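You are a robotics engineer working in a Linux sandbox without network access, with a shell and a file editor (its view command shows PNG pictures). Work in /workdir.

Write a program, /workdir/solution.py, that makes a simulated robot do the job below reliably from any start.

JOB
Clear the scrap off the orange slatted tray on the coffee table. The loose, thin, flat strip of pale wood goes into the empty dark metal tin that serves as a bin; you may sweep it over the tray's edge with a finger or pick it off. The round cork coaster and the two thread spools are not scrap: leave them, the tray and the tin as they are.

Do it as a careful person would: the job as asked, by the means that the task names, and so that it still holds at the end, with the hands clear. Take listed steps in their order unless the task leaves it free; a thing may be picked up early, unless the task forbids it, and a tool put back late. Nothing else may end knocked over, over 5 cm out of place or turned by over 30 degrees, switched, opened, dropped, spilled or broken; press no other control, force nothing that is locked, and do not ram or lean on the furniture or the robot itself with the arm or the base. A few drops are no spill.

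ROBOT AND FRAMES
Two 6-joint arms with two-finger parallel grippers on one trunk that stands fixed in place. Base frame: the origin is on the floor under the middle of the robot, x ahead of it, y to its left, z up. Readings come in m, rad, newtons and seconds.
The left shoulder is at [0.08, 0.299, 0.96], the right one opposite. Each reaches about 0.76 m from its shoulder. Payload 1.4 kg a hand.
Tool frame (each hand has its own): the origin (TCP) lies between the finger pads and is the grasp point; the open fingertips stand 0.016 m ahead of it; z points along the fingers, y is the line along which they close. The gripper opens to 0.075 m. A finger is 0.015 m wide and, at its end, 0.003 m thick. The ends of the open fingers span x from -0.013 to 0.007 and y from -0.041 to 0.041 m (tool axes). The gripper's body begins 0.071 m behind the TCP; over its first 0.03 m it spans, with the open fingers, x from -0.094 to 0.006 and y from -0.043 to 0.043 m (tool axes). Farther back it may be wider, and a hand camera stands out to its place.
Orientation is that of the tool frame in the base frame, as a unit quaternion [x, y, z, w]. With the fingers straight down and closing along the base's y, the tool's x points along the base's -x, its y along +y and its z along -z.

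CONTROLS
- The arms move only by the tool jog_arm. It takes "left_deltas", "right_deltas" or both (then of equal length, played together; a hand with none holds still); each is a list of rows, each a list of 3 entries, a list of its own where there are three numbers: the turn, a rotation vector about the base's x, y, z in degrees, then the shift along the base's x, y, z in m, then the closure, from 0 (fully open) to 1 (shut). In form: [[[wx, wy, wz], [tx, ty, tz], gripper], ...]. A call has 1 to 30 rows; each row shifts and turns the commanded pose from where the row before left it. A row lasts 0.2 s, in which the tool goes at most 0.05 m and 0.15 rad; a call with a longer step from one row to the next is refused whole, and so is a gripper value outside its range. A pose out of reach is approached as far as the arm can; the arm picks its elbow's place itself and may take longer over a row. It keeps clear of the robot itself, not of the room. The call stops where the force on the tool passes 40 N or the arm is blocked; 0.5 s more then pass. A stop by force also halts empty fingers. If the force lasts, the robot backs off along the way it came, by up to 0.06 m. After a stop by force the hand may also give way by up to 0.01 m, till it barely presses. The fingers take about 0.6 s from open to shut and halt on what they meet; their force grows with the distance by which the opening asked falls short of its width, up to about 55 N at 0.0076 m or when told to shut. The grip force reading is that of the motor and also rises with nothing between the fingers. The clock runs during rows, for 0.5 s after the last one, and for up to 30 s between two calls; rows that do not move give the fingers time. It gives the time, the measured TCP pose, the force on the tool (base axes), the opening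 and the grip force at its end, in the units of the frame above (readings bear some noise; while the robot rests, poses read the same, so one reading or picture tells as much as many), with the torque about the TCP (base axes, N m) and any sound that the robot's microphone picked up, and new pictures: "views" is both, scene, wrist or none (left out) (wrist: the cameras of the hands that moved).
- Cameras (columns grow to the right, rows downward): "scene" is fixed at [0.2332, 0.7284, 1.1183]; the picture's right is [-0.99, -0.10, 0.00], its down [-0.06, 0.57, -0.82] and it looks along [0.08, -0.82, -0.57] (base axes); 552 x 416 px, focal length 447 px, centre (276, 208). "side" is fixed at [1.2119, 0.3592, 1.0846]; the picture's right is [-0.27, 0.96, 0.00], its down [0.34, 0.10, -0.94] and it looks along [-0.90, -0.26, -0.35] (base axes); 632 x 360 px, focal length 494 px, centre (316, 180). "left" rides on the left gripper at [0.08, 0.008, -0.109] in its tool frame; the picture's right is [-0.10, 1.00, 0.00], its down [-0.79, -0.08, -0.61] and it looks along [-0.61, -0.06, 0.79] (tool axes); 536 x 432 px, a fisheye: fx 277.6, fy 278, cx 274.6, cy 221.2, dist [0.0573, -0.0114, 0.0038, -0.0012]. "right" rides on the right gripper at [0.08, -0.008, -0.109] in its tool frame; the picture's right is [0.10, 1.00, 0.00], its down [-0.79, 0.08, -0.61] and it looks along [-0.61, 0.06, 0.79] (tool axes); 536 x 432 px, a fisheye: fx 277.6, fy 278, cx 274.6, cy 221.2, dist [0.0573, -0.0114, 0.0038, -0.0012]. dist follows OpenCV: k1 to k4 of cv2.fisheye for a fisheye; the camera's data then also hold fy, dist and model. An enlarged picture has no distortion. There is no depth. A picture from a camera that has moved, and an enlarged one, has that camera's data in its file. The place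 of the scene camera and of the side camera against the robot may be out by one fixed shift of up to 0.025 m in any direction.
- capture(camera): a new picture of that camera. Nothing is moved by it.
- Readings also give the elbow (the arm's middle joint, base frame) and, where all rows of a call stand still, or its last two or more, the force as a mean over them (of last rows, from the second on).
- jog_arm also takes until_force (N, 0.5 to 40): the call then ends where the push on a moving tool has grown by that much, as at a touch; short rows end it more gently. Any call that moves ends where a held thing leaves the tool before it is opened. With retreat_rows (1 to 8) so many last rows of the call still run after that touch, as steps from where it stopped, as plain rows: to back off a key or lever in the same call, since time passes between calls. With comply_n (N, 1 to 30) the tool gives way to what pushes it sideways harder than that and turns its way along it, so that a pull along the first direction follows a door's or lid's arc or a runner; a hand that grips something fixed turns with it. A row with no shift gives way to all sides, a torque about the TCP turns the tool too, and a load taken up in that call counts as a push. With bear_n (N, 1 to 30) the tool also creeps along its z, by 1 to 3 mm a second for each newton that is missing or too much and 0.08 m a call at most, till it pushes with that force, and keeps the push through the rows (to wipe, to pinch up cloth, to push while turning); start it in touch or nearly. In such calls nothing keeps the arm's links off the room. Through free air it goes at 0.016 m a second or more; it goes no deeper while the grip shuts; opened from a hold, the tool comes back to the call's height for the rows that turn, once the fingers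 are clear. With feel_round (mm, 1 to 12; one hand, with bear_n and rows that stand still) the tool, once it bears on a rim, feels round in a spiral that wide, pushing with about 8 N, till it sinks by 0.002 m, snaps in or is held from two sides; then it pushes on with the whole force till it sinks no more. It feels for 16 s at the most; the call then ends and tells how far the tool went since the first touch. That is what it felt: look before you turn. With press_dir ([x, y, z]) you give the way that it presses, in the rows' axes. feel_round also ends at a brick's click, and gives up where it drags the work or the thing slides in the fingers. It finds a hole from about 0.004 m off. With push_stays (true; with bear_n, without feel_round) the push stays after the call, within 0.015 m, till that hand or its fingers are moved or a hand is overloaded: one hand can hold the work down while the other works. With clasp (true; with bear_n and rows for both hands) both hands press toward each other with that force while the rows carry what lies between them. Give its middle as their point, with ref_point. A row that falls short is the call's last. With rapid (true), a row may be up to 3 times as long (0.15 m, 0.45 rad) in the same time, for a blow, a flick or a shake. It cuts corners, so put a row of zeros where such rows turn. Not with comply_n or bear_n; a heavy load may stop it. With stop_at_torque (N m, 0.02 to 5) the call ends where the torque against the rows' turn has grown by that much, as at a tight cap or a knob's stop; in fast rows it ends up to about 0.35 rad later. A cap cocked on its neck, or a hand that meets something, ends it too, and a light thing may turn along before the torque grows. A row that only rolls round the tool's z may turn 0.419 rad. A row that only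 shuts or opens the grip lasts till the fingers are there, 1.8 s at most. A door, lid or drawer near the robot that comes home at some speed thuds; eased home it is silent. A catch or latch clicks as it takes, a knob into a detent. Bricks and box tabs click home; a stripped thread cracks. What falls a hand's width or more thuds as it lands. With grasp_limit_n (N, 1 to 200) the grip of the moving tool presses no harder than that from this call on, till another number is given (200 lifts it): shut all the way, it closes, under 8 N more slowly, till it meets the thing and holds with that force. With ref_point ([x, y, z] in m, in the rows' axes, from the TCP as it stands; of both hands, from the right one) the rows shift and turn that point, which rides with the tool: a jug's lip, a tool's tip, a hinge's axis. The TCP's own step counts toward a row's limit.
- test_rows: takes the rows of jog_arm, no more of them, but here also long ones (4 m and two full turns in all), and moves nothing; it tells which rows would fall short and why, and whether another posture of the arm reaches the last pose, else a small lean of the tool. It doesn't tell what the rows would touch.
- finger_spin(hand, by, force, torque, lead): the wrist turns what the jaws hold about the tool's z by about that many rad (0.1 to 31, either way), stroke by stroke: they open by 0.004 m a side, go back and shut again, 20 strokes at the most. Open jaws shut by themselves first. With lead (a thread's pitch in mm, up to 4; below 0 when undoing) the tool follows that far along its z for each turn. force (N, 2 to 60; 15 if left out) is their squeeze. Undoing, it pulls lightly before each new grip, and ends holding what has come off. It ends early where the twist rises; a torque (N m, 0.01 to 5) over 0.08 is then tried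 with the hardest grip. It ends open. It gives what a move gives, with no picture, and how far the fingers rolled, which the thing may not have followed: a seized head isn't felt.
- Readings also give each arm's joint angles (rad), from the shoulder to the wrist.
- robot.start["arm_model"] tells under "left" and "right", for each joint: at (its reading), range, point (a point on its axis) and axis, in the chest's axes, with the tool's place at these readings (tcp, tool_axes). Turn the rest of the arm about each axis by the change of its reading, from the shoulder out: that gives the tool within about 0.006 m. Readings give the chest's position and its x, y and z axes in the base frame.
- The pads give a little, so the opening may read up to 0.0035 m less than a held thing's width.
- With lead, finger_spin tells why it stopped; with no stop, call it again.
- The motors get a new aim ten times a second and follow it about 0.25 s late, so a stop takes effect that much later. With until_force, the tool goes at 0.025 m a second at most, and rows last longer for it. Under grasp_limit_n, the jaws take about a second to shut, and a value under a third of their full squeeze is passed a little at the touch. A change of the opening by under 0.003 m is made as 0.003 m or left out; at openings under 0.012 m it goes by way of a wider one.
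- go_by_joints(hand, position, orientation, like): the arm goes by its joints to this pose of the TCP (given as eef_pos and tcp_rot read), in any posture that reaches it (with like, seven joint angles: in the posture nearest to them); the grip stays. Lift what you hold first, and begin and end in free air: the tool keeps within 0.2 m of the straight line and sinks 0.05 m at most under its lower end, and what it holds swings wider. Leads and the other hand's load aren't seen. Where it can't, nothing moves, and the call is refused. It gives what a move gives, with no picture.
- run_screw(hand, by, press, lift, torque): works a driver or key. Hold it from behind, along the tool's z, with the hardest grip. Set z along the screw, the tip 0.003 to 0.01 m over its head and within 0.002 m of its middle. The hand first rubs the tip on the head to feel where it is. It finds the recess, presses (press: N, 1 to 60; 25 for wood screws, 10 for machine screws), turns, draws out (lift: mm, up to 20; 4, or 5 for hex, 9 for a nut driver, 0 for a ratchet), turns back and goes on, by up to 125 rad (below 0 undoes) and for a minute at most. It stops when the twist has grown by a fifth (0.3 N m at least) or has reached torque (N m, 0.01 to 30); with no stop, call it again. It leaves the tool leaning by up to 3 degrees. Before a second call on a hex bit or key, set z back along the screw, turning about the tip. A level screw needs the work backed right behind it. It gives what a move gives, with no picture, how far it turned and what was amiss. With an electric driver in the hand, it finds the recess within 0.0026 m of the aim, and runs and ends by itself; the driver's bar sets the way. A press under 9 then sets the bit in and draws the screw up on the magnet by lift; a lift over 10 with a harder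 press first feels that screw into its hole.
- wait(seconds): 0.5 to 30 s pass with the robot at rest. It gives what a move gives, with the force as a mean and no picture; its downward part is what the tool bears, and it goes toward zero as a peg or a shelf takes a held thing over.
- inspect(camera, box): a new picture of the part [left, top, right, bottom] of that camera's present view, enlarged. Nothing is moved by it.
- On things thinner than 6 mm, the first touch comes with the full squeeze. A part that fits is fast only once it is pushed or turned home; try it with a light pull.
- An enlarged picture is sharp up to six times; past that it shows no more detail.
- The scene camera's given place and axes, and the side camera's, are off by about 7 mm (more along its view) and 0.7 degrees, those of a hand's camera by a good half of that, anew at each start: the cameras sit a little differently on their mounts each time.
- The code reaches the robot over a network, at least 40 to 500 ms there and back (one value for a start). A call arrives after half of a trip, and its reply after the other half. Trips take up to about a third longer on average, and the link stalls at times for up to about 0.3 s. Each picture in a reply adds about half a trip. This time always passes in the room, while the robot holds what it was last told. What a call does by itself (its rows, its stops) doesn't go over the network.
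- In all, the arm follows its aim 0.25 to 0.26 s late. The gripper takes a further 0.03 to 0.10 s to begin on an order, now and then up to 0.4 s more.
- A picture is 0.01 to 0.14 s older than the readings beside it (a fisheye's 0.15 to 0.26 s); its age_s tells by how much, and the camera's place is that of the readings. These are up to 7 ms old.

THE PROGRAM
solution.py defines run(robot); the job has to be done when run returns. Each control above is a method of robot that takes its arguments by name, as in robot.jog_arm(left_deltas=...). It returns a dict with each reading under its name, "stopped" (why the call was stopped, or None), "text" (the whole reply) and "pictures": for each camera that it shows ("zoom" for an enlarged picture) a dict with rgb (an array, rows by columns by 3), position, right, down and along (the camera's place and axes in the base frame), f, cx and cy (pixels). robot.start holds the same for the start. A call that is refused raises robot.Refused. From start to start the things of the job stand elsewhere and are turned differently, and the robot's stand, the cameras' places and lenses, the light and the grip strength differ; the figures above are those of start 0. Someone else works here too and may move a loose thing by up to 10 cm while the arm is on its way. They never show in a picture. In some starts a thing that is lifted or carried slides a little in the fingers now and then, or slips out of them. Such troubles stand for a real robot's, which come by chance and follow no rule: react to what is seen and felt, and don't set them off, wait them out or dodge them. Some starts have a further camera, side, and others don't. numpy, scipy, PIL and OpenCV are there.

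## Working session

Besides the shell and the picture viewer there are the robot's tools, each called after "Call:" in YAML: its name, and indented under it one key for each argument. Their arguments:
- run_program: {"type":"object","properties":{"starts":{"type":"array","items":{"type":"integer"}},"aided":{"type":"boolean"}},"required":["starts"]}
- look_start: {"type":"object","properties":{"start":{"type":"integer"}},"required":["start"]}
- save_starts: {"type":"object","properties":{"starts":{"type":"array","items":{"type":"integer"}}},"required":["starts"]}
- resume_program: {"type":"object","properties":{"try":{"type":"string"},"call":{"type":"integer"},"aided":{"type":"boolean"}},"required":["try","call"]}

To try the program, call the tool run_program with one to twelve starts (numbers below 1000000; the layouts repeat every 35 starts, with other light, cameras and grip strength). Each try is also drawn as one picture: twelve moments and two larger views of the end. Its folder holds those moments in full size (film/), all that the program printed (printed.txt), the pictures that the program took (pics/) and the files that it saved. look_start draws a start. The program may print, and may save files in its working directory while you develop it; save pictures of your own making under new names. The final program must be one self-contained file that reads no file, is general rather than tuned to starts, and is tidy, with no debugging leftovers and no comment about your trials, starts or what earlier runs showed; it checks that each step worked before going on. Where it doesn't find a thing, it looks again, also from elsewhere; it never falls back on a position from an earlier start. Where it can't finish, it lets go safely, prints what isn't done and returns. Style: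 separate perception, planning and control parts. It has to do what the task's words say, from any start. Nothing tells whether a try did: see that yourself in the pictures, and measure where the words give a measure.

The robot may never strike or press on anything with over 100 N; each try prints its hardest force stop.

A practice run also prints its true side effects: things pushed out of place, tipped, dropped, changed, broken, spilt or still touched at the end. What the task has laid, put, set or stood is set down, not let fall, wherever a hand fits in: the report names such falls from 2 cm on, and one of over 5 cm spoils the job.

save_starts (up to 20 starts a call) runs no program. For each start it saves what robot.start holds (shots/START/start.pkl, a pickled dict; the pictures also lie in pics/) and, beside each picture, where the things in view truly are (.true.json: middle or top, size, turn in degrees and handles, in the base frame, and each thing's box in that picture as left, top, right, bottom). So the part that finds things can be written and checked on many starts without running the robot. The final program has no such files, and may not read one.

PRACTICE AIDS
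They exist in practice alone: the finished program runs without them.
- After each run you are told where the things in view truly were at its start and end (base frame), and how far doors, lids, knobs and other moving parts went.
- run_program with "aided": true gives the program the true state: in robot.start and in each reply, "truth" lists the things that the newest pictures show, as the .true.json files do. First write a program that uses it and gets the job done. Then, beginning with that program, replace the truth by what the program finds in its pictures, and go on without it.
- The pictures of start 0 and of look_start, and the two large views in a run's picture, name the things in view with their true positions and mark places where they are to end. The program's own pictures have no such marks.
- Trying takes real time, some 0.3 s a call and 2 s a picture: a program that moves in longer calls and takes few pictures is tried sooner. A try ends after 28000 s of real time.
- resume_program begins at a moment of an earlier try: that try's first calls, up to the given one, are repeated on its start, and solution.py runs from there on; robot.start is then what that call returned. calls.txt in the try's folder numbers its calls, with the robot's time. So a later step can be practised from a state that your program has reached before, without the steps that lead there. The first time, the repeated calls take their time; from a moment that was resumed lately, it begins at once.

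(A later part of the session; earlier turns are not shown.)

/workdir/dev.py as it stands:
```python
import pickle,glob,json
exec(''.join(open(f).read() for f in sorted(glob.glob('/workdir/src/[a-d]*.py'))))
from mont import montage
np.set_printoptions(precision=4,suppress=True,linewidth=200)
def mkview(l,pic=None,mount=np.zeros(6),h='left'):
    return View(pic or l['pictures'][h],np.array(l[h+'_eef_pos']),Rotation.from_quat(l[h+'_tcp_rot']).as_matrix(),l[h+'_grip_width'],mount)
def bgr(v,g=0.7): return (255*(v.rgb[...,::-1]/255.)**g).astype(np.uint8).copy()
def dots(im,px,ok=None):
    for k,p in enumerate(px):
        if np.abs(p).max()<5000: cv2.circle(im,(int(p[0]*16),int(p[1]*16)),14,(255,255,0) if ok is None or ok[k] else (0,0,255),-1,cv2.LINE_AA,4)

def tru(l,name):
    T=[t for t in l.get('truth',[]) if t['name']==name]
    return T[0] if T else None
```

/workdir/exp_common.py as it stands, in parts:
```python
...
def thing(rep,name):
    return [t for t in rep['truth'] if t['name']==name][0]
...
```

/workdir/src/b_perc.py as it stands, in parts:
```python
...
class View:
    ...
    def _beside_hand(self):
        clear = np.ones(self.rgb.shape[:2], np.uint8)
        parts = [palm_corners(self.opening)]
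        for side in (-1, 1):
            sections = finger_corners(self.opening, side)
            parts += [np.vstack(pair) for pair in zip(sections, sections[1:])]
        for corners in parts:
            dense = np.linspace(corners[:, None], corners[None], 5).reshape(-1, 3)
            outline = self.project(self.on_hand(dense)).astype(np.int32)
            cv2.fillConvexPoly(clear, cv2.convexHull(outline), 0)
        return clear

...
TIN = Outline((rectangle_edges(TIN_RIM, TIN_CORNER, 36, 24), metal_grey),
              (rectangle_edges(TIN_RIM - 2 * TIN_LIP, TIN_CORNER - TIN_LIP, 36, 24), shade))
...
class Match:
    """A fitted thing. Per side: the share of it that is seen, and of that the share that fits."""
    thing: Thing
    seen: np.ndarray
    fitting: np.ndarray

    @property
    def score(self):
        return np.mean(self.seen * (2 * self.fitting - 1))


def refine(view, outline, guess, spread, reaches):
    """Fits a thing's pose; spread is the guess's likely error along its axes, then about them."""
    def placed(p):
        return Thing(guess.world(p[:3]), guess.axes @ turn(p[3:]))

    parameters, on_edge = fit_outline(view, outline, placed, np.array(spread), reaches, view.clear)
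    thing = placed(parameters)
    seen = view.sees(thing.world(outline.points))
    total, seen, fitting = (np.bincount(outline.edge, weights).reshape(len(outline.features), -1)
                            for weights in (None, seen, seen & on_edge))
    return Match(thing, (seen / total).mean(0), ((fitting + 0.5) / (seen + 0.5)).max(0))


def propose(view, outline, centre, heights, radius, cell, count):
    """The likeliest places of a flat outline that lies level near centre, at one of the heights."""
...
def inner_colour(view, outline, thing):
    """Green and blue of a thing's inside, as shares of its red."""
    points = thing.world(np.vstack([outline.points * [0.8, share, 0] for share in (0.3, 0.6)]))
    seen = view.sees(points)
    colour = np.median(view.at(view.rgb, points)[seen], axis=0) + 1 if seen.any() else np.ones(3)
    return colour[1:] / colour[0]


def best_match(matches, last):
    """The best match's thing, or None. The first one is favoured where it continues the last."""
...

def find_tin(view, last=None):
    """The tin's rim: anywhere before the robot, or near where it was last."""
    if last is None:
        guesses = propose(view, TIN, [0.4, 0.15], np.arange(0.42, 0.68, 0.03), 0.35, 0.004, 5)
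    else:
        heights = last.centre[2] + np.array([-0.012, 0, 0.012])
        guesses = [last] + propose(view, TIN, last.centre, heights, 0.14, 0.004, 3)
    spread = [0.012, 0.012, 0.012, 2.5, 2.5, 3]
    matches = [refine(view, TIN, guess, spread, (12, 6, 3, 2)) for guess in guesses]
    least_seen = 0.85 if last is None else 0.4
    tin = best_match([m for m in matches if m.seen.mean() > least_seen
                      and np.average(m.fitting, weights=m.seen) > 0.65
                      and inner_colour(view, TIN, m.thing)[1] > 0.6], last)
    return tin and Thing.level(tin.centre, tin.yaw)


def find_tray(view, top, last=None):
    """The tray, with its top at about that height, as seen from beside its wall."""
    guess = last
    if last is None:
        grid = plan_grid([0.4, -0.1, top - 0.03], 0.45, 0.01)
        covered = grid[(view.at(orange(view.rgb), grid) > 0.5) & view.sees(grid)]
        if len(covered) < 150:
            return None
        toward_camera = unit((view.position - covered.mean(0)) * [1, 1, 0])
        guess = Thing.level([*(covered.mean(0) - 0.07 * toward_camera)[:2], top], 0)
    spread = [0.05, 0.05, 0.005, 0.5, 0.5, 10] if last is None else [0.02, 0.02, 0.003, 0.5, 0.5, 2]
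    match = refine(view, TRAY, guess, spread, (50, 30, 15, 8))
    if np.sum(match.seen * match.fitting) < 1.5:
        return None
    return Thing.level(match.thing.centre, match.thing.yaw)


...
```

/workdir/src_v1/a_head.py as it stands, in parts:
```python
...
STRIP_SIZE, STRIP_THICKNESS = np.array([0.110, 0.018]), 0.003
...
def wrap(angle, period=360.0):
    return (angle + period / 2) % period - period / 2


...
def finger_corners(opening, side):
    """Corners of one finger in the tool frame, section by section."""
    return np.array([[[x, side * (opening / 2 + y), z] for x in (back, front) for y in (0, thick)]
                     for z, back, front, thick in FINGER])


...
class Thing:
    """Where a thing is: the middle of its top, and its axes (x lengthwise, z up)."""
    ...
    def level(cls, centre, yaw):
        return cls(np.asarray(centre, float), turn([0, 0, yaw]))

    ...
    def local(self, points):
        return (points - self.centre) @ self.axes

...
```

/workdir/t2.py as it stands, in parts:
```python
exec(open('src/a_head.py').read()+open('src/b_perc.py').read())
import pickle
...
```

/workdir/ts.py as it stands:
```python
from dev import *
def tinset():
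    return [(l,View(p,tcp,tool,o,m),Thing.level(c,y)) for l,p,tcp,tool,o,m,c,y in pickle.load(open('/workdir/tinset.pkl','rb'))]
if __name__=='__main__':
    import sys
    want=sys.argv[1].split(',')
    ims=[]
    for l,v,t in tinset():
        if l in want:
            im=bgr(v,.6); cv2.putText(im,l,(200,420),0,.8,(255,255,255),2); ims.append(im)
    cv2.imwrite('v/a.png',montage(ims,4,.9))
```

```bash
cd /workdir && for s in 0 16 2 3; do echo == $s; python lv.py 006_start$s 0 90 | grep -v route | awk '{print}' | sed -n '1,200p' | awk '/placing/{c++} c<1||0' | cut -c1-150; done; python lv.py 006_start0 56 90 | cut -c1-150
```

```text
== 0
1 jog 1 [0. 0. 0.] -> [0.398 0.274 0.822 | 0 0 0] w 0.075 F [1.3, 1.1, 0.0] 
3 jog 23 [-18.  -94.3  78.2] -> [0.377 0.181 0.894 | -90 -0 -1] w 0.075 F [-1.0, 0.8, -2.58] 
5     find_tin [0.312 0.207 0.553] 108.3
6     find_tray [ 0.414 -0.083  0.676] -2.1
7     find_strip [ 0.398 -0.056  0.682] 82.9
8 jog 3 [0. 0. 0.] -> [0.378 0.181 0.895 | -90 -0 -0] w 0.0381 F [2.49, -1.02, -0.96] 
9     grip {'place': array([0.034, 0.   , 0.   ]), 'angles': array([180.   ,   0.099,   0.   ])}
11 jog 12 [  24.5 -202.8 -130.4] -> [0.406 -0.024 0.773 | -98 1 1] w 0.0381 F [-5.11, 6.03, 0.35] 
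13     mount [-0.2 -6.   8.7  0.1 -0.  -0. ] 0.78
14     follow_strip [ 0.391 -0.069  0.679] 84.2
15     grip {'place': array([0.035, 0.   , 0.   ]), 'angles': array([180.   ,   1.429,   0.   ])}
16 jog 4 [-11.6 -10.5  -8.1] -> [0.394 -0.033 0.765 | -96 1 -0] w 0.0381 F [-3.36, 4.14, 0.7] 
17 jog 5 [  0.3  -1.5 -34.8] -> [0.396 -0.036 0.734 | -96 2 0] w 0.0381 F [-1.77, 2.45, 1.61] 
19     mount [ 0.6 -6.2  7.7  0.  -0.2 -0.2] 0.9
20     follow_strip [ 0.389 -0.07   0.682] 84.4
21 jog 5 [ -3.6   1.2 -25.2] -> [0.393 -0.037 0.709 | -96 2 0] w 0.0381 F [0.91, -0.95, 2.22] 
23     mount [ 0.2 -6.1  7.8 -0.1 -0.1 -0.1] 0.92
24     follow_strip [ 0.388 -0.071  0.681] 84.4
25 jog 3 [ -2.2   0.5 -10.6] -> [0.391 -0.036 0.697 | -95 1 -0] w 0.0381 F [0.42, 0.23, 1.7] 
27     mount [ 0.1 -6.   7.4  0.  -0.1 -0. ] 0.88
28     follow_strip [ 0.387 -0.071  0.682] 84.3
29 jog 1 [ 0.  0. -3.] -> [0.391 -0.035 0.695 | -95 2 -0] w 0.0381 F [-2.7, 4.1, 2.5] 
30 jog 1 [ 0.  0. -3.] -> [0.391 -0.035 0.692 | -95 2 -0] w 0.0381 F [-0.1, 0.2, 1.3] 
31 jog 1 [ 0.  0. -3.] -> [0.390 -0.035 0.688 | -95 2 -0] w 0.0381 F [-3.0, 4.1, 2.5] 
32 jog 1 [ 0.  0. -3.] -> [0.390 -0.035 0.685 | -95 2 -0] w 0.0381 F [-0.6, 1.2, 1.4] 
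33 jog 1 [ 0.  0. -3.] -> [0.389 -0.034 0.681 | -95 1 -0] w 0.0381 F [-3.1, 3.7, 0.9] 
34 jog 1 [ 0.  0. -3.] -> [0.389 -0.034 0.678 | -95 1 -0] w 0.0381 F [-3.1, 5.6, 3.8] 
35 jog 1 [ 0.  0. -3.] -> [0.389 -0.034 0.678 | -95 1 -0] w 0.0381 F [-3.2, 4.0, 3.5] 
36 jog 1 [ 0.  0. -3.] -> [0.389 -0.034 0.678 | -95 1 -1] w 0.0378 F [-3.7, 5.9, 4.9] 
37 jog 4 [0. 0. 0.] -> [0.392 -0.036 0.678 | -95 1 -0] w 0.0174 F [-1.6, 2.1, 3.9] 
38 jog 8 [ 0.  0. 30.] -> [0.388 -0.032 0.690 | -95 1 -1] w 0.0174 F [5.13, -5.68, -2.35] 
39 jog 8 [ 1.8 -4.1 77.8] -> [0.388 -0.034 0.769 | -96 1 -1] w 0.0174 F [1.58, -1.51, -1.69] 
== 16
1 jog 1 [0. 0. 0.] -> [0.373 0.133 0.898 | -0 0 0] w 0.075 F [-0.9, 0.4, -0.7] 
3 jog 23 [ 6.9 47.1  1.7] -> [0.379 0.179 0.898 | -90 -0 -1] w 0.075 F [4.44, -2.44, 0.58] 
5     find_tin [0.539 0.068 0.549] 163.8
6     find_tray [ 0.467 -0.189  0.669] 2.3
7     find_strip [ 0.454 -0.168  0.664] 87.2
8 jog 3 [0. 0. 0.] -> [0.379 0.179 0.898 | -90 -0 -0] w 0.038 F [1.94, -0.51, 0.09] 
9     grip {'place': array([0.04, 0.  , 0.  ]), 'angles': array([180.   ,  36.514,   0.   ])}
11 jog 15 [  76.5 -297.8 -152.6] -> [0.460 -0.125 0.758 | -93 36 2] w 0.038 F [-6.97, 6.56, 1.38] 
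12 jog 3 [-3.7 -2.8 -8.8] -> [0.455 -0.129 0.748 | -93 37 -0] w 0.038 F [-7.65, 6.91, 1.26] 
14     mount [-4.7  0.   1.5 -0.  -0.1  0.1] 0.1
15     follow_strip [ 0.431 -0.169  0.684] 88.3
16     grip {'place': array([0.04, 0.  , 0.  ]), 'angles': array([180.   ,  30.605,   0.   ])}
17 jog 4 [-22.5  -1.3  20.3] -> [0.426 -0.126 0.749 | -91 30 -2] w 0.038 F [2.41, -1.6, -3.05] 
18 jog 4 [ 5.8 -2.6 18.3] -> [0.433 -0.131 0.770 | -92 31 -0] w 0.038 F [2.78, -2.27, -2.36] 
19 jog 6 [ -0.5   2.  -38. ] -> [0.437 -0.134 0.753 | -93 32 2] w 0.038 F [-0.84, 0.82, 2.61] 
21     mount [-3.2 -3.2  3.5 -0.1 -0.2  0.1] 0.1
22     follow_strip [ 0.431 -0.169  0.683] 88.1
23 jog 6 [ -4.2   4.3 -47.2] -> [0.431 -0.128 0.700 | -92 30 -0] w 0.038 F [-6.86, 6.13, 2.62] 
25     mount [ 3.6  1.2 -1.7 -0.2 -0.1 -0. ] 0.64
26     follow_strip [ 0.435 -0.16   0.683] 88.1
27 jog 3 [ 4.4  8.1 -3. ] -> [0.433 -0.121 0.690 | -92 30 -0] w 0.038 F [4.98, -5.67, -1.48] 
29     mount [ 3.1  0.7 -2.2 -0.4 -0.2 -0.2] 0.7
30     follow_strip [ 0.437 -0.157  0.683] 88.4
31 jog 3 [5.8 3.4 6.7] -> [0.437 -0.115 0.690 | -91 30 -1] w 0.038 F [3.77, -4.03, -2.51] 
33     mount [ 3.8  0.6 -2.2 -0.3 -0.2 -0.2] 0.76
34     follow_strip [ 0.438 -0.159  0.683] 88.7
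35 jog 1 [ 0.  0. -3.] -> [0.438 -0.115 0.690 | -91 30 -1] w 0.038 F [0.6, -1.1, -1.1] 
36 jog 1 [ 0.  0. -3.] -> [0.438 -0.115 0.690 | -91 30 -1] w 0.038 F [4.6, -5.5, -1.9] 
37 jog 1 [ 0.  0. -3.] -> [0.439 -0.116 0.690 | -91 30 -0] w 0.038 F [-4.9, 4.8, 2.7] 
38 jog 1 [ 0.  0. -3.] -> [0.441 -0.118 0.690 | -92 31 0] w 0.038 F [3.3, -3.2, -0.3] 
39 jog 1 [ 0.  0. -3.] -> [0.442 -0.118 0.690 | -92 31 1] w 0.038 F [-1.1, 1.2, 2.0] 
40 jog 3 [0. 0. 0.] -> [0.442 -0.118 0.690 | -92 31 1] w 0.038 F [-0.4, -0.24, 1.17] 
41 jog 7 [ 0.   0.  63.7] -> [0.436 -0.112 0.734 | -91 30 -1] w 0.038 F [0.91, -1.69, -2.53] 
42 jog 4 [ 5.4 -6.1 19.9] -> [0.444 -0.120 0.757 | -92 31 1] w 0.038 F [5.48, -5.19, -2.5] 
43 jog 3 [0. 0. 0.] -> [0.443 -0.120 0.757 | -92 31 1] w 0.075 F [6.38, -5.67, -1.64] 
45 jog 14 [-63.5 291.5 145.6] -> [0.385 0.177 0.909 | -90 1 0] w 0.075 F [5.1, -2.89, 0.28] 
46 jog 3 [-4.6  3.2 -9.3] -> [0.378 0.181 0.901 | -90 0 -1] w 0.075 F [3.94, -2.35, 1.53] 
48     find_tin [0.544 0.073 0.553] 164.2
49     find_strip [ 0.455 -0.144  0.688] 87.9
50 jog 3 [0. 0. 0.] -> [0.378 0.181 0.900 | -90 -0 -0] w 0.038 F [4.07, -2.09, 0.42] 
51     grip {'place': array([0.04, 0.  , 0.  ]), 'angles': array([180.   ,  31.553,   0.   ])}
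53 jog 14 [  78.9 -276.3 -131.1] -> [0.458 -0.101 0.777 | -92 32 1] w 0.038 F [-7.08, 6.35, 0.69] 
55     mount [-5.6 -5.9  1.2  0.4  0.2 -0.1] 0.08
56     follow_strip [ 0.435 -0.167  0.684] 88.8
57     grip {'place': array([0.04, 0.  , 0.  ]), 'angles': array([180.   ,  30.665,   0.   ])}
59 jog 5 [-22.4 -26.6 -10.8] -> [0.435 -0.130 0.767 | -91 31 -0] w 0.038 F [-7.13, 7.09, 1.11] 
60 jog 5 [  0.5   2.8 -35. ] -> [0.434 -0.127 0.731 | -91 31 -1] w 0.038 F [-4.27, 4.01, 1.6] 
62     mount [ 3.6  1.2 -1.7 -0.3 -0.2  0.1] 0.38
63     follow_strip [ 0.435 -0.161  0.685] 88.3
64 jog 4 [  2.    5.6 -22.6] -> [0.437 -0.125 0.713 | -92 31 1] w 0.038 F [-1.0, 0.06, 1.9] 
66     mount [ 3.7  1.4 -1.6 -0.1 -0.2  0.1] 0.56
67     follow_strip [ 0.437 -0.159  0.684] 88.4
68 jog 4 [  1.1   5.8 -15.1] -> [0.438 -0.118 0.695 | -92 31 0] w 0.038 F [-5.45, 4.65, 2.21] 
70     mount [ 3.9  0.6 -2.7 -0.2 -0.  -0.2] 0.68
71     follow_strip [ 0.437 -0.158  0.683] 88.7
72 jog 1 [ 0.  0. -3.] -> [0.437 -0.117 0.691 | -91 30 -0] w 0.038 F [-5.4, 4.4, 2.2] 
73 jog 1 [ 0.  0. -3.] -> [0.436 -0.116 0.687 | -91 30 -0] w 0.038 F [-6.6, 4.3, 2.3] 
74 jog 1 [ 0.  0. -3.] -> [0.436 -0.116 0.684 | -91 30 -0] w 0.038 F [-5.4, 4.7, 2.1] 
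75 jog 1 [ 0.  0. -3.] -> [0.437 -0.117 0.683 | -91 30 -0] w 0.038 F [-0.1, 0.1, 0.9] 
76 jog 1 [ 0.  0. -3.] -> [0.437 -0.117 0.680 | -91 30 -0] w 0.038 F [-4.2, 3.4, 1.8] 
77 jog 1 [ 0.  0. -3.] -> [0.436 -0.116 0.675 | -91 30 -0] w 0.038 F [-5.2, 4.1, 2.4] 
78 jog 1 [ 0.  0. -3.] -> [0.436 -0.116 0.672 | -91 30 -1] w 0.038 F [-1.3, 0.6, 0.1] 
79 jog 1 [ 0.  0. -3.] -> [0.436 -0.116 0.671 | -91 30 -0] w 0.038 F [-4.3, 3.4, 2.6] 
80 jog 1 [ 0.  0. -3.] -> [0.436 -0.116 0.671 | -91 30 -0] w 0.038 F [-6.6, 5.5, 4.2] 
81 jog 4 [0. 0. 0.] -> [0.440 -0.118 0.672 | -91 31 0] w 0.0175 F [-4.36, 3.83, 3.47] 
82 jog 8 [ 0.  0. 30.] -> [0.436 -0.114 0.682 | -91 30 -1] w 0.0175 F [4.33, -4.07, -3.21] 
83 jog 8 [ 1.9 -3.9 85.4] -> [0.437 -0.116 0.764 | -91 30 -1] w 0.0175 F [0.3, 0.23, -3.0] 
== 2
1 jog 1 [0. 0. 0.] -> [0.382 0.103 0.858 | -0 0 0] w 0.075 F [-0.3, -0.6, 0.1] 
3 jog 23 [-2.1 77.1 42.1] -> [0.380 0.178 0.897 | -90 -0 -0] w 0.075 F [4.66, -3.63, 0.33] 
5     find_tin [0.495 0.076 0.555] 29.6
6     find_tray [ 0.47  -0.192  0.681] 2.2
7     find_strip [ 0.453 -0.145  0.698] 88.9
8 jog 3 [0. 0. 0.] -> [0.379 0.179 0.897 | -90 -0 -0] w 0.0381 F [2.7, -2.22, 0.09] 
9     grip {'place': array([0.04, 0.  , 0.  ]), 'angles': array([180.   ,  31.207,   0.   ])}
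11 jog 14 [  74.7 -275.1 -117.2] -> [0.457 -0.100 0.791 | -91 32 1] w 0.0381 F [-7.26, 6.44, 0.29] 
12 jog 3 [-3.2 -4.4 -8.5] -> [0.453 -0.103 0.781 | -91 31 -0] w 0.0381 F [-5.64, 5.37, 0.82] 
14     mount [-0.7  0.4 -0.1 -0.1 -0.1  0.1] 0.08
15     follow_strip [ 0.433 -0.167  0.693] 88.5
16     grip {'place': array([0.04, 0.  , 0.  ]), 'angles': array([180.   ,  30.714,   0.   ])}
18 jog 5 [-18.8 -23.5  -6.4] -> [0.433 -0.129 0.776 | -91 31 -1] w 0.0381 F [-4.41, 4.86, 1.42] 
19 jog 6 [  1.2   2.1 -36.3] -> [0.435 -0.130 0.741 | -92 31 0] w 0.0381 F [-1.47, 1.86, 1.93] 
21     mount [ 2.3  1.1  2.6 -0.2  0.   0.2] 0.28
22     follow_strip [ 0.432 -0.165  0.692] 88.1
23 jog 5 [ -2.    5.1 -26.4] -> [0.433 -0.127 0.717 | -92 31 0] w 0.0381 F [0.63, -0.62, 1.99] 
25     mount [ 1.9  1.6  2.8 -0.1  0.1  0.3] 0.56
26     follow_strip [ 0.434 -0.164  0.687] 88.0
27 jog 4 [  2.7   3.  -16.6] -> [0.433 -0.122 0.695 | -92 30 -0] w 0.0381 F [-5.86, 4.75, 2.1] 
29     mount [ 2.   1.1  3.4 -0.2  0.   0. ] 0.62
30     follow_strip [ 0.436 -0.163  0.685] 88.4
31 jog 3 [ 4.9 -1.4  3.4] -> [0.438 -0.122 0.697 | -92 31 -0] w 0.0381 F [-3.54, 2.34, 1.09] 
33     mount [ 2.6  1.3  2.4 -0.   0.   0. ] 0.7
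34     follow_strip [ 0.437 -0.158  0.687] 88.4
35 jog 1 [ 0.  0. -3.] -> [0.438 -0.122 0.696 | -92 31 -0] w 0.0381 F [-4.5, 2.8, 2.3] 
36 jog 1 [ 0.  0. -3.] -> [0.437 -0.122 0.693 | -92 31 -0] w 0.0381 F [-1.5, 1.2, 1.4] 
37 jog 1 [ 0.  0. -3.] -> [0.438 -0.122 0.690 | -92 31 -0] w 0.0381 F [-0.2, -0.4, 0.5] 
38 jog 1 [ 0.  0. -3.] -> [0.437 -0.122 0.686 | -92 31 -0] w 0.0381 F [-4.1, 2.3, 1.7] 
39 jog 1 [ 0.  0. -3.] -> [0.438 -0.123 0.684 | -92 31 0] w 0.0381 F [-8.9, 6.8, 3.1] 
40 jog 1 [ 0.  0. -3.] -> [0.439 -0.123 0.683 | -92 31 0] w 0.0381 F [-3.0, 3.4, 1.8] 
41 jog 1 [ 0.  0. -3.] -> [0.438 -0.122 0.678 | -92 31 -0] w 0.0381 F [-4.1, 2.5, 1.8] 
42 jog 1 [ 0.  0. -3.] -> [0.437 -0.121 0.675 | -92 30 -0] w 0.0381 F [-4.7, 2.4, 1.8] 
43 jog 1 [ 0.  0. -3.] -> [0.437 -0.122 0.674 | -92 30 -0] w 0.0379 F [-7.4, 5.5, 4.2] 
44 jog 1 [ 0.  0. -3.] -> [0.437 -0.122 0.674 | -92 30 -0] w 0.0379 F [-4.2, 3.2, 3.8] 
45 jog 4 [0. 0. 0.] -> [0.441 -0.125 0.675 | -92 31 1] w 0.0173 F [-4.37, 4.04, 3.75] 
46 jog 8 [ 0.  0. 30.] -> [0.436 -0.119 0.684 | -91 30 -1] w 0.0173 F [3.56, -3.24, -3.43] 
47 jog 8 [ 1.   1.  86.7] -> [0.436 -0.118 0.768 | -92 30 -0] w 0.0173 F [-0.06, 0.23, -2.57] 
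== 3
1 jog 1 [0. 0. 0.] -> [0.433 0.189 0.818 | -0 -0 0] w 0.075 F [0.0, 0.8, 0.1] 
3 jog 23 [-52.6  -8.5  81.8] -> [0.381 0.180 0.896 | -90 -0 -0] w 0.075 F [5.91, -2.26, 0.28] 
5     find_tin [0.215 0.106 0.56 ] 3.1
6     find_tray [ 0.345 -0.131  0.686] 4.3
7     find_strip [ 0.336 -0.097  0.686] 85.2
8 jog 3 [0. 0. 0.] -> [0.380 0.180 0.896 | -90 -0 -0] w 0.038 F [4.57, -1.72, 0.3] 
9     grip {'place': array([0.034, 0.   , 0.   ]), 'angles': array([180.,   0.,   0.])}
11 jog 12 [ -41.6 -242.8 -126.9] -> [0.339 -0.063 0.777 | -96 1 1] w 0.038 F [-5.23, 7.91, 0.45] 
13     mount [-5.7 -5.7  8.9 -0.3 -0.2  0.1] 0.76
14     follow_strip [ 0.336 -0.103  0.679] 85.4
15     grip {'place': array([0.038, 0.   , 0.   ]), 'angles': array([180.   ,   2.193,   0.   ])}
16 jog 3 [  0.4  -2.5 -10.5] -> [0.340 -0.067 0.769 | -95 2 0] w 0.038 F [1.42, -2.45, 1.15] 
17 jog 6 [ -0.8   1.5 -37.4] -> [0.339 -0.068 0.732 | -94 2 0] w 0.038 F [-0.84, 0.68, 1.81] 
19     mount [-5.7 -5.8  8.3 -0.5 -0.2  0.1] 0.86
20     follow_strip [ 0.338 -0.104  0.677] 85.7
21 jog 5 [  2.    2.5 -27.3] -> [0.340 -0.063 0.703 | -94 2 -1] w 0.038 F [-3.72, 4.22, 2.3] 
23     mount [-5.5 -5.9  6.5 -0.5 -0.1  0.1] 0.88
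24     follow_strip [ 0.339 -0.104  0.678] 85.6
25 jog 3 [ 1.6 -2.5 -8.8] -> [0.342 -0.066 0.695 | -94 2 -0] w 0.038 F [-4.35, 5.61, 2.28] 
27     mount [-4.7 -5.6  6.4 -0.4 -0.2  0.1] 0.88
28     follow_strip [ 0.339 -0.104  0.678] 85.7
29 jog 1 [ 0.  0. -3.] -> [0.342 -0.066 0.692 | -94 2 -0] w 0.038 F [-1.3, 2.7, 1.7] 
30 jog 1 [ 0.  0. -3.] -> [0.343 -0.067 0.690 | -94 2 0] w 0.038 F [-1.5, 1.9, 0.9] 
31 jog 1 [ 0.  0. -3.] -> [0.342 -0.065 0.686 | -94 2 -0] w 0.038 F [-5.2, 7.7, 3.4] 
32 jog 1 [ 0.  0. -3.] -> [0.341 -0.065 0.683 | -94 2 -0] w 0.038 F [-4.5, 4.6, 3.5] 
33 jog 1 [ 0.  0. -3.] -> [0.342 -0.066 0.681 | -94 2 -0] w 0.038 F [-4.7, 6.6, 2.7] 
34 jog 1 [ 0.  0. -3.] -> [0.342 -0.066 0.677 | -94 2 -0] w 0.038 F [-6.0, 7.8, 3.8] 
35 jog 1 [ 0.  0. -3.] -> [0.341 -0.066 0.675 | -94 2 -0] w 0.038 F [-6.7, 8.7, 4.2] 
36 jog 1 [ 0.  0. -3.] -> [0.341 -0.067 0.672 | -94 2 0] w 0.038 F [-4.4, 7.3, 4.1] 
37 jog 1 [ 0.  0. -3.] -> [0.342 -0.066 0.673 | -94 2 0] w 0.038 F [-1.9, 1.7, 3.9] 
38 jog 1 [ 0.  0. -3.] -> [0.342 -0.066 0.672 | -94 2 0] w 0.038 F [-4.8, 6.3, 5.0] 
39 jog 4 [0. 0. 0.] -> [0.340 -0.066 0.672 | -94 2 -1] w 0.0175 F [-2.02, 2.32, 4.25] 
40 jog 8 [ 0.  0. 30.] -> [0.339 -0.063 0.683 | -94 2 -1] w 0.0175 F [2.46, -3.72, -2.96] 
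41 jog 8 [ 3.1 -3.4 82.3] -> [0.343 -0.065 0.763 | -94 2 -0] w 0.0175 F [-0.65, 0.34, -2.63] 
56     find_tray None
57 jog 5 [  1.2  -2.9 -22. ] -> [0.274 0.241 0.535 | -72 2 0] w 0.0174 F [0.21, 0.83, 3.02] 
59     find_tin [0.288 0.193 0.545] 108.4
60     find_tray [ 0.393 -0.1    0.675] -2.3
61 jog 5 [ -1.3  -0.9 -22. ] -> [0.273 0.240 0.513 | -72 2 0] w 0.0174 F [0.27, 0.61, 2.95] 
63     find_tin [0.285 0.192 0.545] 108.4
64     find_tray None
65 jog 5 [ -2.8  -0.8 -18.5] -> [0.272 0.239 0.494 | -72 2 1] w 0.0174 F [0.1, 0.43, 3.11] 
67     find_tin [0.283 0.191 0.546] 108.4
68     find_tray None
69 jog 1 [ 0.  0. -3.] -> [0.271 0.238 0.491 | -72 2 1] w 0.0174 F [0.6, -0.1, 3.5] 
70 jog 1 [ 0.  0. -3.] -> [0.271 0.238 0.489 | -72 2 0] w 0.0174 F [-0.2, 0.3, 2.5] 
71 jog 1 [ 0.  0. -3.] -> [0.270 0.239 0.486 | -72 2 0] w 0.0174 F [-0.1, -0.4, 2.7] 
72 jog 1 [ 0.  0. -3.] -> [0.272 0.237 0.485 | -72 2 1] w 0.0174 F [-1.6, 0.1, 7.5] 
73 jog 1 [ 0.  0. -3.] -> [0.273 0.237 0.485 | -72 2 0] w 0.0174 F [-1.0, -0.1, 11.1] 
74 jog 3 [0. 0. 0.] -> [0.265 0.238 0.485 | -72 1 -1] w 0.0381 F [-1.54, -1.18, 12.76] 
75 jog 3 [0. 0. 0.] -> [0.265 0.238 0.485 | -72 1 -1] w 0.0381 F [-1.46, -1.54, 12.99] 
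76 jog 10 [  0.    0.  105.4] -> [0.268 0.239 0.581 | -72 2 -0] w 0.0384 F [0.19, 0.24, -3.95] 
77 jog 3 [-2.1 -0.5 10. ] -> [0.265 0.240 0.591 | -72 1 -1] w 0.0384 F [0.35, 0.66, -3.42] 
78 jog 3 [0. 0. 0.] -> [0.265 0.239 0.591 | -72 1 -1] w 0.075 F [0.77, 0.67, -2.59] 
79     route [0.304 0.219 0.694 | -78 1 -0] [0.342 0.200 0.797 | -84 0 -0] [0.380 0.180 0.900 | -90 0 0]
80 jog 14 [114.6 -59.2 309.1] -> [0.381 0.181 0.903 | -90 0 0] w 0.075 F [-3.93, 2.44, -1.62] 
82     find_tin [0.308 0.21  0.543] 108.3
83     find_strip [0.307 0.221 0.483] 109.2
```

```bash
cd /workdir && python - <<'EOF'
p='src/b_perc.py'; s=open(p).read()
def rep(a,b):
    global s
    assert s.count(a)==1,(a,s.count(a)); s=s.replace(a,b)
rep('''    """A fitted thing. Per side: the share of it that is seen, and of that the share that fits."""
    thing: Thing
    seen: np.ndarray
    fitting: np.ndarray

    @property
    def score(self):
        return np.mean(self.seen * (2 * self.fitting - 1))
''','''    """A fitted thing. Per side: the share of it that is seen, and of that the share that fits.

    A side fits as well as the best of its outline's parts; the score counts the others, too.
    """
    thing: Thing
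    seen: np.ndarray
    fitting: np.ndarray
    score: float
''')
rep('''    return Match(thing, (seen / total).mean(0), ((fitting + 0.5) / (seen + 0.5)).max(0))''',
'''    seen, fitting = (seen / total).mean(0), (fitting + 0.5) / (seen + 0.5)
    return Match(thing, seen, fitting.max(0), np.mean(seen * (fitting.max(0) + fitting.mean(0) - 1)))''')
rep('''            parts += [np.vstack(pair) for pair in zip(sections, sections[1:])]
''','''            parts += [np.vstack(pair) for pair in zip(sections, sections[1:])]
        if self.opening < STRIP_SIZE[1] + 0.005:
            parts.append(np.vstack([finger_corners(self.opening, side)[:3, 0] for side in (-1, 1)]))
''')
a=s.index('def find_tin'); b=s.index('def find_tray')
s=s[:a]+'''def find_tin(view, last=None):
    """The tin's rim: anywhere before the robot, or near where it was last."""
    if last is None:
        guesses = propose(view, TIN, [0.4, 0.15], np.arange(0.42, 0.68, 0.03), 0.35, 0.004, 5)
    else:
        heights = last.centre[2] + np.array([-0.012, 0, 0.012])
        guesses = [last] + propose(view, TIN, last.centre, heights, 0.14, 0.004, 3)
    matches = []
    for guess in guesses:
        nearness = np.clip(0.35 / (view.position[2] - guess.centre[2]), 1, 3)
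        match = refine(view, TIN, guess, [0.012, 0.012, 0.012, 2.5, 2.5, 3],
                       nearness * np.array([12, 6, 3, 2]))
        if (match.seen.mean() > (0.85 if last is None else 0.25)
                and np.average(match.fitting, weights=match.seen) > 0.75
                and inner_colour(view, TIN, match.thing)[1] > 0.48):
            matches.append(match)
    tin = best_match(matches, last)
    return tin and Thing.level(tin.centre, tin.yaw)


'''+s[b:]
open(p,'w').write(s)
EOF
cat > t12.py <<'EOF'
from ts import *
import sys,time
rng=np.random.default_rng(2); E=[]
for l,v,t in tinset():
    h=v.position[2]-.55
    if h<.075: continue
    last=Thing.level(t.centre+rng.normal(size=3)*[.008,.008,.005],t.yaw+rng.normal()*2) if h<.4 else None
    r=find_tin(v,last)
    if r is None: print(l,'NONE'); continue
    e=t.local(r.centre)*1e3
    if last is None or np.abs(e).max()>10: print(l,'h%.2f'%h,e.round(),round(float(wrap(r.yaw-t.yaw,180)),1))
    if last is not None and rng.random()<.4:
        a=rng.random()*7; far=Thing.level(last.centre+[.07*np.cos(a),.07*np.sin(a),0],last.yaw+rng.normal()*10)
        r2=find_tin(v,far)
        if r2 is None or np.linalg.norm(r2.centre-r.centre)>.008: print('   jump',l,r2 and (t.local(r2.centre)*1e3).round())
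EOF
python t12.py
```

```text
1eyA h0.48 [ -0. -11.  -3.] 1.9
1tin h0.33 [ -1.  -2. -13.] 1.9
10eyA h0.48 [ -4. -13.  13.] 1.6
14eyA h0.48 [  5. -30.   4.] 0.9
14tin NONE
14in2 NONE
14in3 NONE
15eyA h0.48 [-13.  14.  -1.] -1.2
15tin NONE
15in2 NONE
15in3 NONE
17eyA h0.48 [11. -3. -0.] 0.7
17in3 h0.17 [18. -1. -4.] 0.5
2eyA h0.48 [-3.  4.  4.] 3.0
2tin h0.32 [  1.   2. -18.] 2.7
2in2 h0.23 [  3.   1. -16.] 2.7
2in3 h0.16 [ -1.  -0. -11.] 2.5
3eyA h0.48 [-12.   9.   3.] 0.9
3tin NONE
3in2 NONE
3in3 NONE
33eyA h0.48 [ 10. -18.   1.] 2.6
4eyA h0.48 [14.  4.  9.] 0.9
4tin h0.31 [12. -2.  2.] 1.2
5eyA h0.48 [ 1. 17.  3.] 0.5
5tin h0.32 [  5.   6. -14.] 0.9
   jump 5tin [  5.   5. -26.]
6eyA h0.48 [-16.  18.  10.] 0.9
6tin h0.32 [-10.  20.   3.] 1.4
6in2 h0.22 [-6. 16.  1.] 1.1
6in3 h0.15 [-2. 15.  0.] 1.2
8eyA h0.48 [  7. -22.   9.] -2.5
006_0:5 h0.47 [ 0. 24.  5.] -1.6
006_0:82 h0.47 [-1. 19. -3.] -1.6
006_16:5 h0.47 [ 1.  6. -0.] 2.5
006_16:48 h0.48 [ 5. 12. -1.] 3.3
006_16:116 h0.48 [ 1. 11.  9.] 2.4
006_16:149 h0.48 [2. 9. 3.] 2.6
006_16:179 h0.48 [ 1. 10.  6.] 2.5
   jump 006_16:201 [-60.  51.  -2.]
006_16:211 h0.48 [ 1. 10.  6.] 2.5
006_16:241 h0.48 [3. 9. 2.] 2.7
006_2:5 h0.47 [-3.  4.  5.] 3.0
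006_2:54 h0.16 [  2.  -0. -10.] 3.1
006_2:78 h0.48 [-5.  1.  3.] 2.5
006_2:84 h0.16 [  3.   2. -10.] 2.8
006_2:112 h0.47 [-4.  2.  2.] 2.7
006_2:142 h0.48 [-5.  1.  4.] 2.8
006_2:181 h0.47 [-4.  2.  2.] 2.8
006_2:211 h0.48 [-4.  3.  2.] 2.7
006_2:238 h0.48 [-5.  2.  1.] 2.8
006_3:5 h0.47 [-5. 11. 11.] 0.5
006_3:58 h0.47 [-5.  6.  9.] 0.9
006_3:63 h0.16 [ -3.   7. -15.] 0.2
006_3:80 h0.47 [-6.  6.  5.] 0.9
006_3:112 h0.12 [ -1.   6. -12.] 0.2
006_3:117 h0.47 [-7.  5.  5.] 0.8
006_3:133 h0.12 [ -1.   7. -12.] 0.3
006_3:138 h0.47 [-13.   3.  -4.] 1.2
   jump 006_3:143 [ -3.   7. -14.]
006_3:152 h0.10 [ -1.   7. -11.] 0.4
006_3:157 h0.47 [-13.   3.  -5.] 1.0
```

```bash
cd /workdir && cat > t13.py <<'EOF'
from ts import *
import sys,time
rng=np.random.default_rng(int(sys.argv[1])); ims=[]; n=0
for l,v,t in tinset():
    h=v.position[2]-.55
    if h<.095 or h>.2: continue
    a=rng.random()*7; d=rng.uniform(.03,.1); far=Thing.level(t.centre+[d*np.cos(a),d*np.sin(a),rng.normal()*.005],t.yaw+rng.normal()*12)
    g=[far]+propose(v,TIN,far.centre,far.centre[2]+np.array([-.012,0,.012]),.14,.004,3)
    M=[refine(v,TIN,x,[.012,.012,.012,2.5,2.5,3],np.array([12,6,3,2])*np.clip(.35/h,1,3)) for x in g]
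    n+=1
    good=[m for m in M if np.linalg.norm(t.local(m.thing.centre)[:2])<.022]
    bad=[m for m in M if m not in good] if 0 else [m for m in M if np.linalg.norm(t.local(m.thing.centre)[:2])>=.022]
    f=lambda m:'(%.2f f%.2f s%.2f c%.2f %s)'%(m.score,np.average(m.fitting,weights=m.seen+1e-9),m.seen.mean(),inner_colour(v,TIN,m.thing)[1],(t.local(m.thing.centre)[:2]*1e3).round())
    bad=[m for m in bad if np.average(m.fitting,weights=m.seen+1e-9)>.75 and m.seen.mean()>.25]
    print(l,'good',f(max(good,key=lambda m:m.score)) if good else 'NONE','bad',[f(m) for m in bad])
EOF
python t13.py 1 > /tmp/o1 & python t13.py 2 > /tmp/o2; wait; cat /tmp/o1 /tmp/o2 | grep -v 'bad \[\]' ; grep -c . /tmp/o1; cat /tmp/o1 /tmp/o2 | grep NONE | wc -l;  cat /tmp/o1 /tmp/o2 | grep -v NONE | awk '{print $3,$4,$5}' | sort | head -8
```

```text
17in3 good (0.36 f1.00 s0.42 c0.72 [ 2. -1.]) bad ['(0.32 f0.84 s0.58 c0.72 [37. -1.])', '(0.32 f0.85 s0.58 c0.73 [38. -0.])']
2in3 good (0.39 f1.00 s0.46 c0.68 [-2. -0.]) bad ['(0.26 f0.91 s0.44 c0.71 [28.  7.])']
5in3 good (0.43 f0.98 s0.59 c0.82 [7. 2.]) bad ['(0.21 f0.86 s0.42 c0.86 [-45.   1.])']
006_16:89 good (0.68 f1.00 s0.68 c0.74 [ 2. -1.]) bad ['(0.36 f0.81 s0.63 c0.74 [23. -0.])']
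006_16:184 good (0.70 f1.00 s0.70 c0.74 [ 3. -4.]) bad ['(0.34 f0.88 s0.46 c0.73 [-50.  -7.])']
006_16:201 good (0.49 f1.00 s0.58 c0.74 [ 0. -3.]) bad ['(0.27 f0.81 s0.45 c0.70 [-61.  -7.])']
006_2:93 good (0.45 f1.00 s0.57 c0.68 [ 2. -1.]) bad ['(0.25 f0.75 s0.85 c0.44 [ 61. -53.])']
006_2:123 good (0.52 f1.00 s0.62 c0.63 [ 3. -0.]) bad ['(0.19 f0.80 s0.42 c0.61 [89.  4.])']
006_2:158 good (0.48 f1.00 s0.63 c0.65 [3. 1.]) bad ['(0.23 f0.84 s0.46 c0.60 [49.  3.])']
006_3:63 good (0.44 f0.98 s0.59 c0.58 [-3.  3.]) bad ['(0.24 f0.88 s0.41 c0.61 [-67.   3.])']
006_3:128 good (0.48 f1.00 s0.57 c0.59 [-3.  7.]) bad ['(0.26 f0.83 s0.49 c0.60 [26.  4.])']
006_3:143 good (0.47 f1.00 s0.60 c0.60 [-3.  3.]) bad ['(0.33 f0.97 s0.42 c0.61 [-22.   3.])']
006_3:148 good (0.48 f1.00 s0.57 c0.59 [-2.  7.]) bad ['(0.23 f0.87 s0.49 c0.42 [ -8. -24.])']
17in3 good NONE bad ['(0.32 f0.84 s0.58 c0.72 [37. -1.])', '(0.30 f0.83 s0.58 c0.73 [38. -1.])']
2in3 good (0.39 f1.00 s0.47 c0.69 [-1. -0.]) bad ['(0.24 f0.79 s0.55 c0.68 [-32.   3.])']
4in3 good (0.50 f1.00 s0.58 c0.68 [ 4. -6.]) bad ['(0.23 f0.91 s0.39 c0.71 [-53.  -7.])']
006_0:55 good (0.46 f1.00 s0.54 c0.63 [ 6. -2.]) bad ['(0.19 f0.86 s0.40 c0.63 [-49.  -0.])']
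006_16:190 good (0.59 f1.00 s0.67 c0.74 [ 1. -5.]) bad ['(0.29 f0.82 s0.46 c0.75 [-55.  -8.])']
006_16:201 good (0.49 f1.00 s0.58 c0.75 [ 0. -3.]) bad ['(0.26 f0.80 s0.45 c0.72 [-62.  -7.])']
006_16:223 good (0.60 f1.00 s0.68 c0.74 [ 1. -5.]) bad ['(0.29 f0.77 s0.62 c0.75 [30. -4.])']
006_3:53 good (0.45 f1.00 s0.56 c0.60 [-3.  4.]) bad ['(0.22 f0.88 s0.39 c0.63 [-49.   4.])']
006_3:63 good (0.44 f0.98 s0.59 c0.58 [-3.  3.]) bad ['(0.22 f0.87 s0.41 c0.59 [-55.   3.])', '(0.23 f0.86 s0.41 c0.61 [-62.   3.])']
006_3:100 good (0.36 f0.99 s0.48 c0.59 [-2.  4.]) bad ['(0.26 f0.93 s0.36 c0.61 [-30.   3.])', '(0.26 f0.96 s0.36 c0.64 [-62.   3.])']
006_3:122 good (0.43 f0.98 s0.58 c0.60 [-3.  3.]) bad ['(0.25 f0.90 s0.40 c0.61 [-66.   3.])']
006_3:128 good (0.45 f1.00 s0.56 c0.61 [-3.  3.]) bad ['(0.24 f0.90 s0.38 c0.63 [-65.   3.])']
006_3:143 good (0.47 f1.00 s0.60 c0.60 [-3.  3.]) bad ['(0.26 f0.89 s0.42 c0.62 [-49.   3.])']
006_3:148 good (0.47 f1.00 s0.57 c0.59 [-2.  7.]) bad ['(0.24 f0.94 s0.36 c0.63 [-34.   3.])']
006_3:152 good (0.40 f1.00 s0.48 c0.59 [-1.  7.]) bad ['(0.36 f0.78 s0.80 c0.32 [-62. -49.])']
64
1
(0.36 f0.99 s0.48
(0.36 f1.00 s0.42
(0.39 f1.00 s0.46
(0.39 f1.00 s0.47
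(0.40 f0.98 s0.53
(0.40 f1.00 s0.48
(0.40 f1.00 s0.48
(0.40 f1.00 s0.49
```

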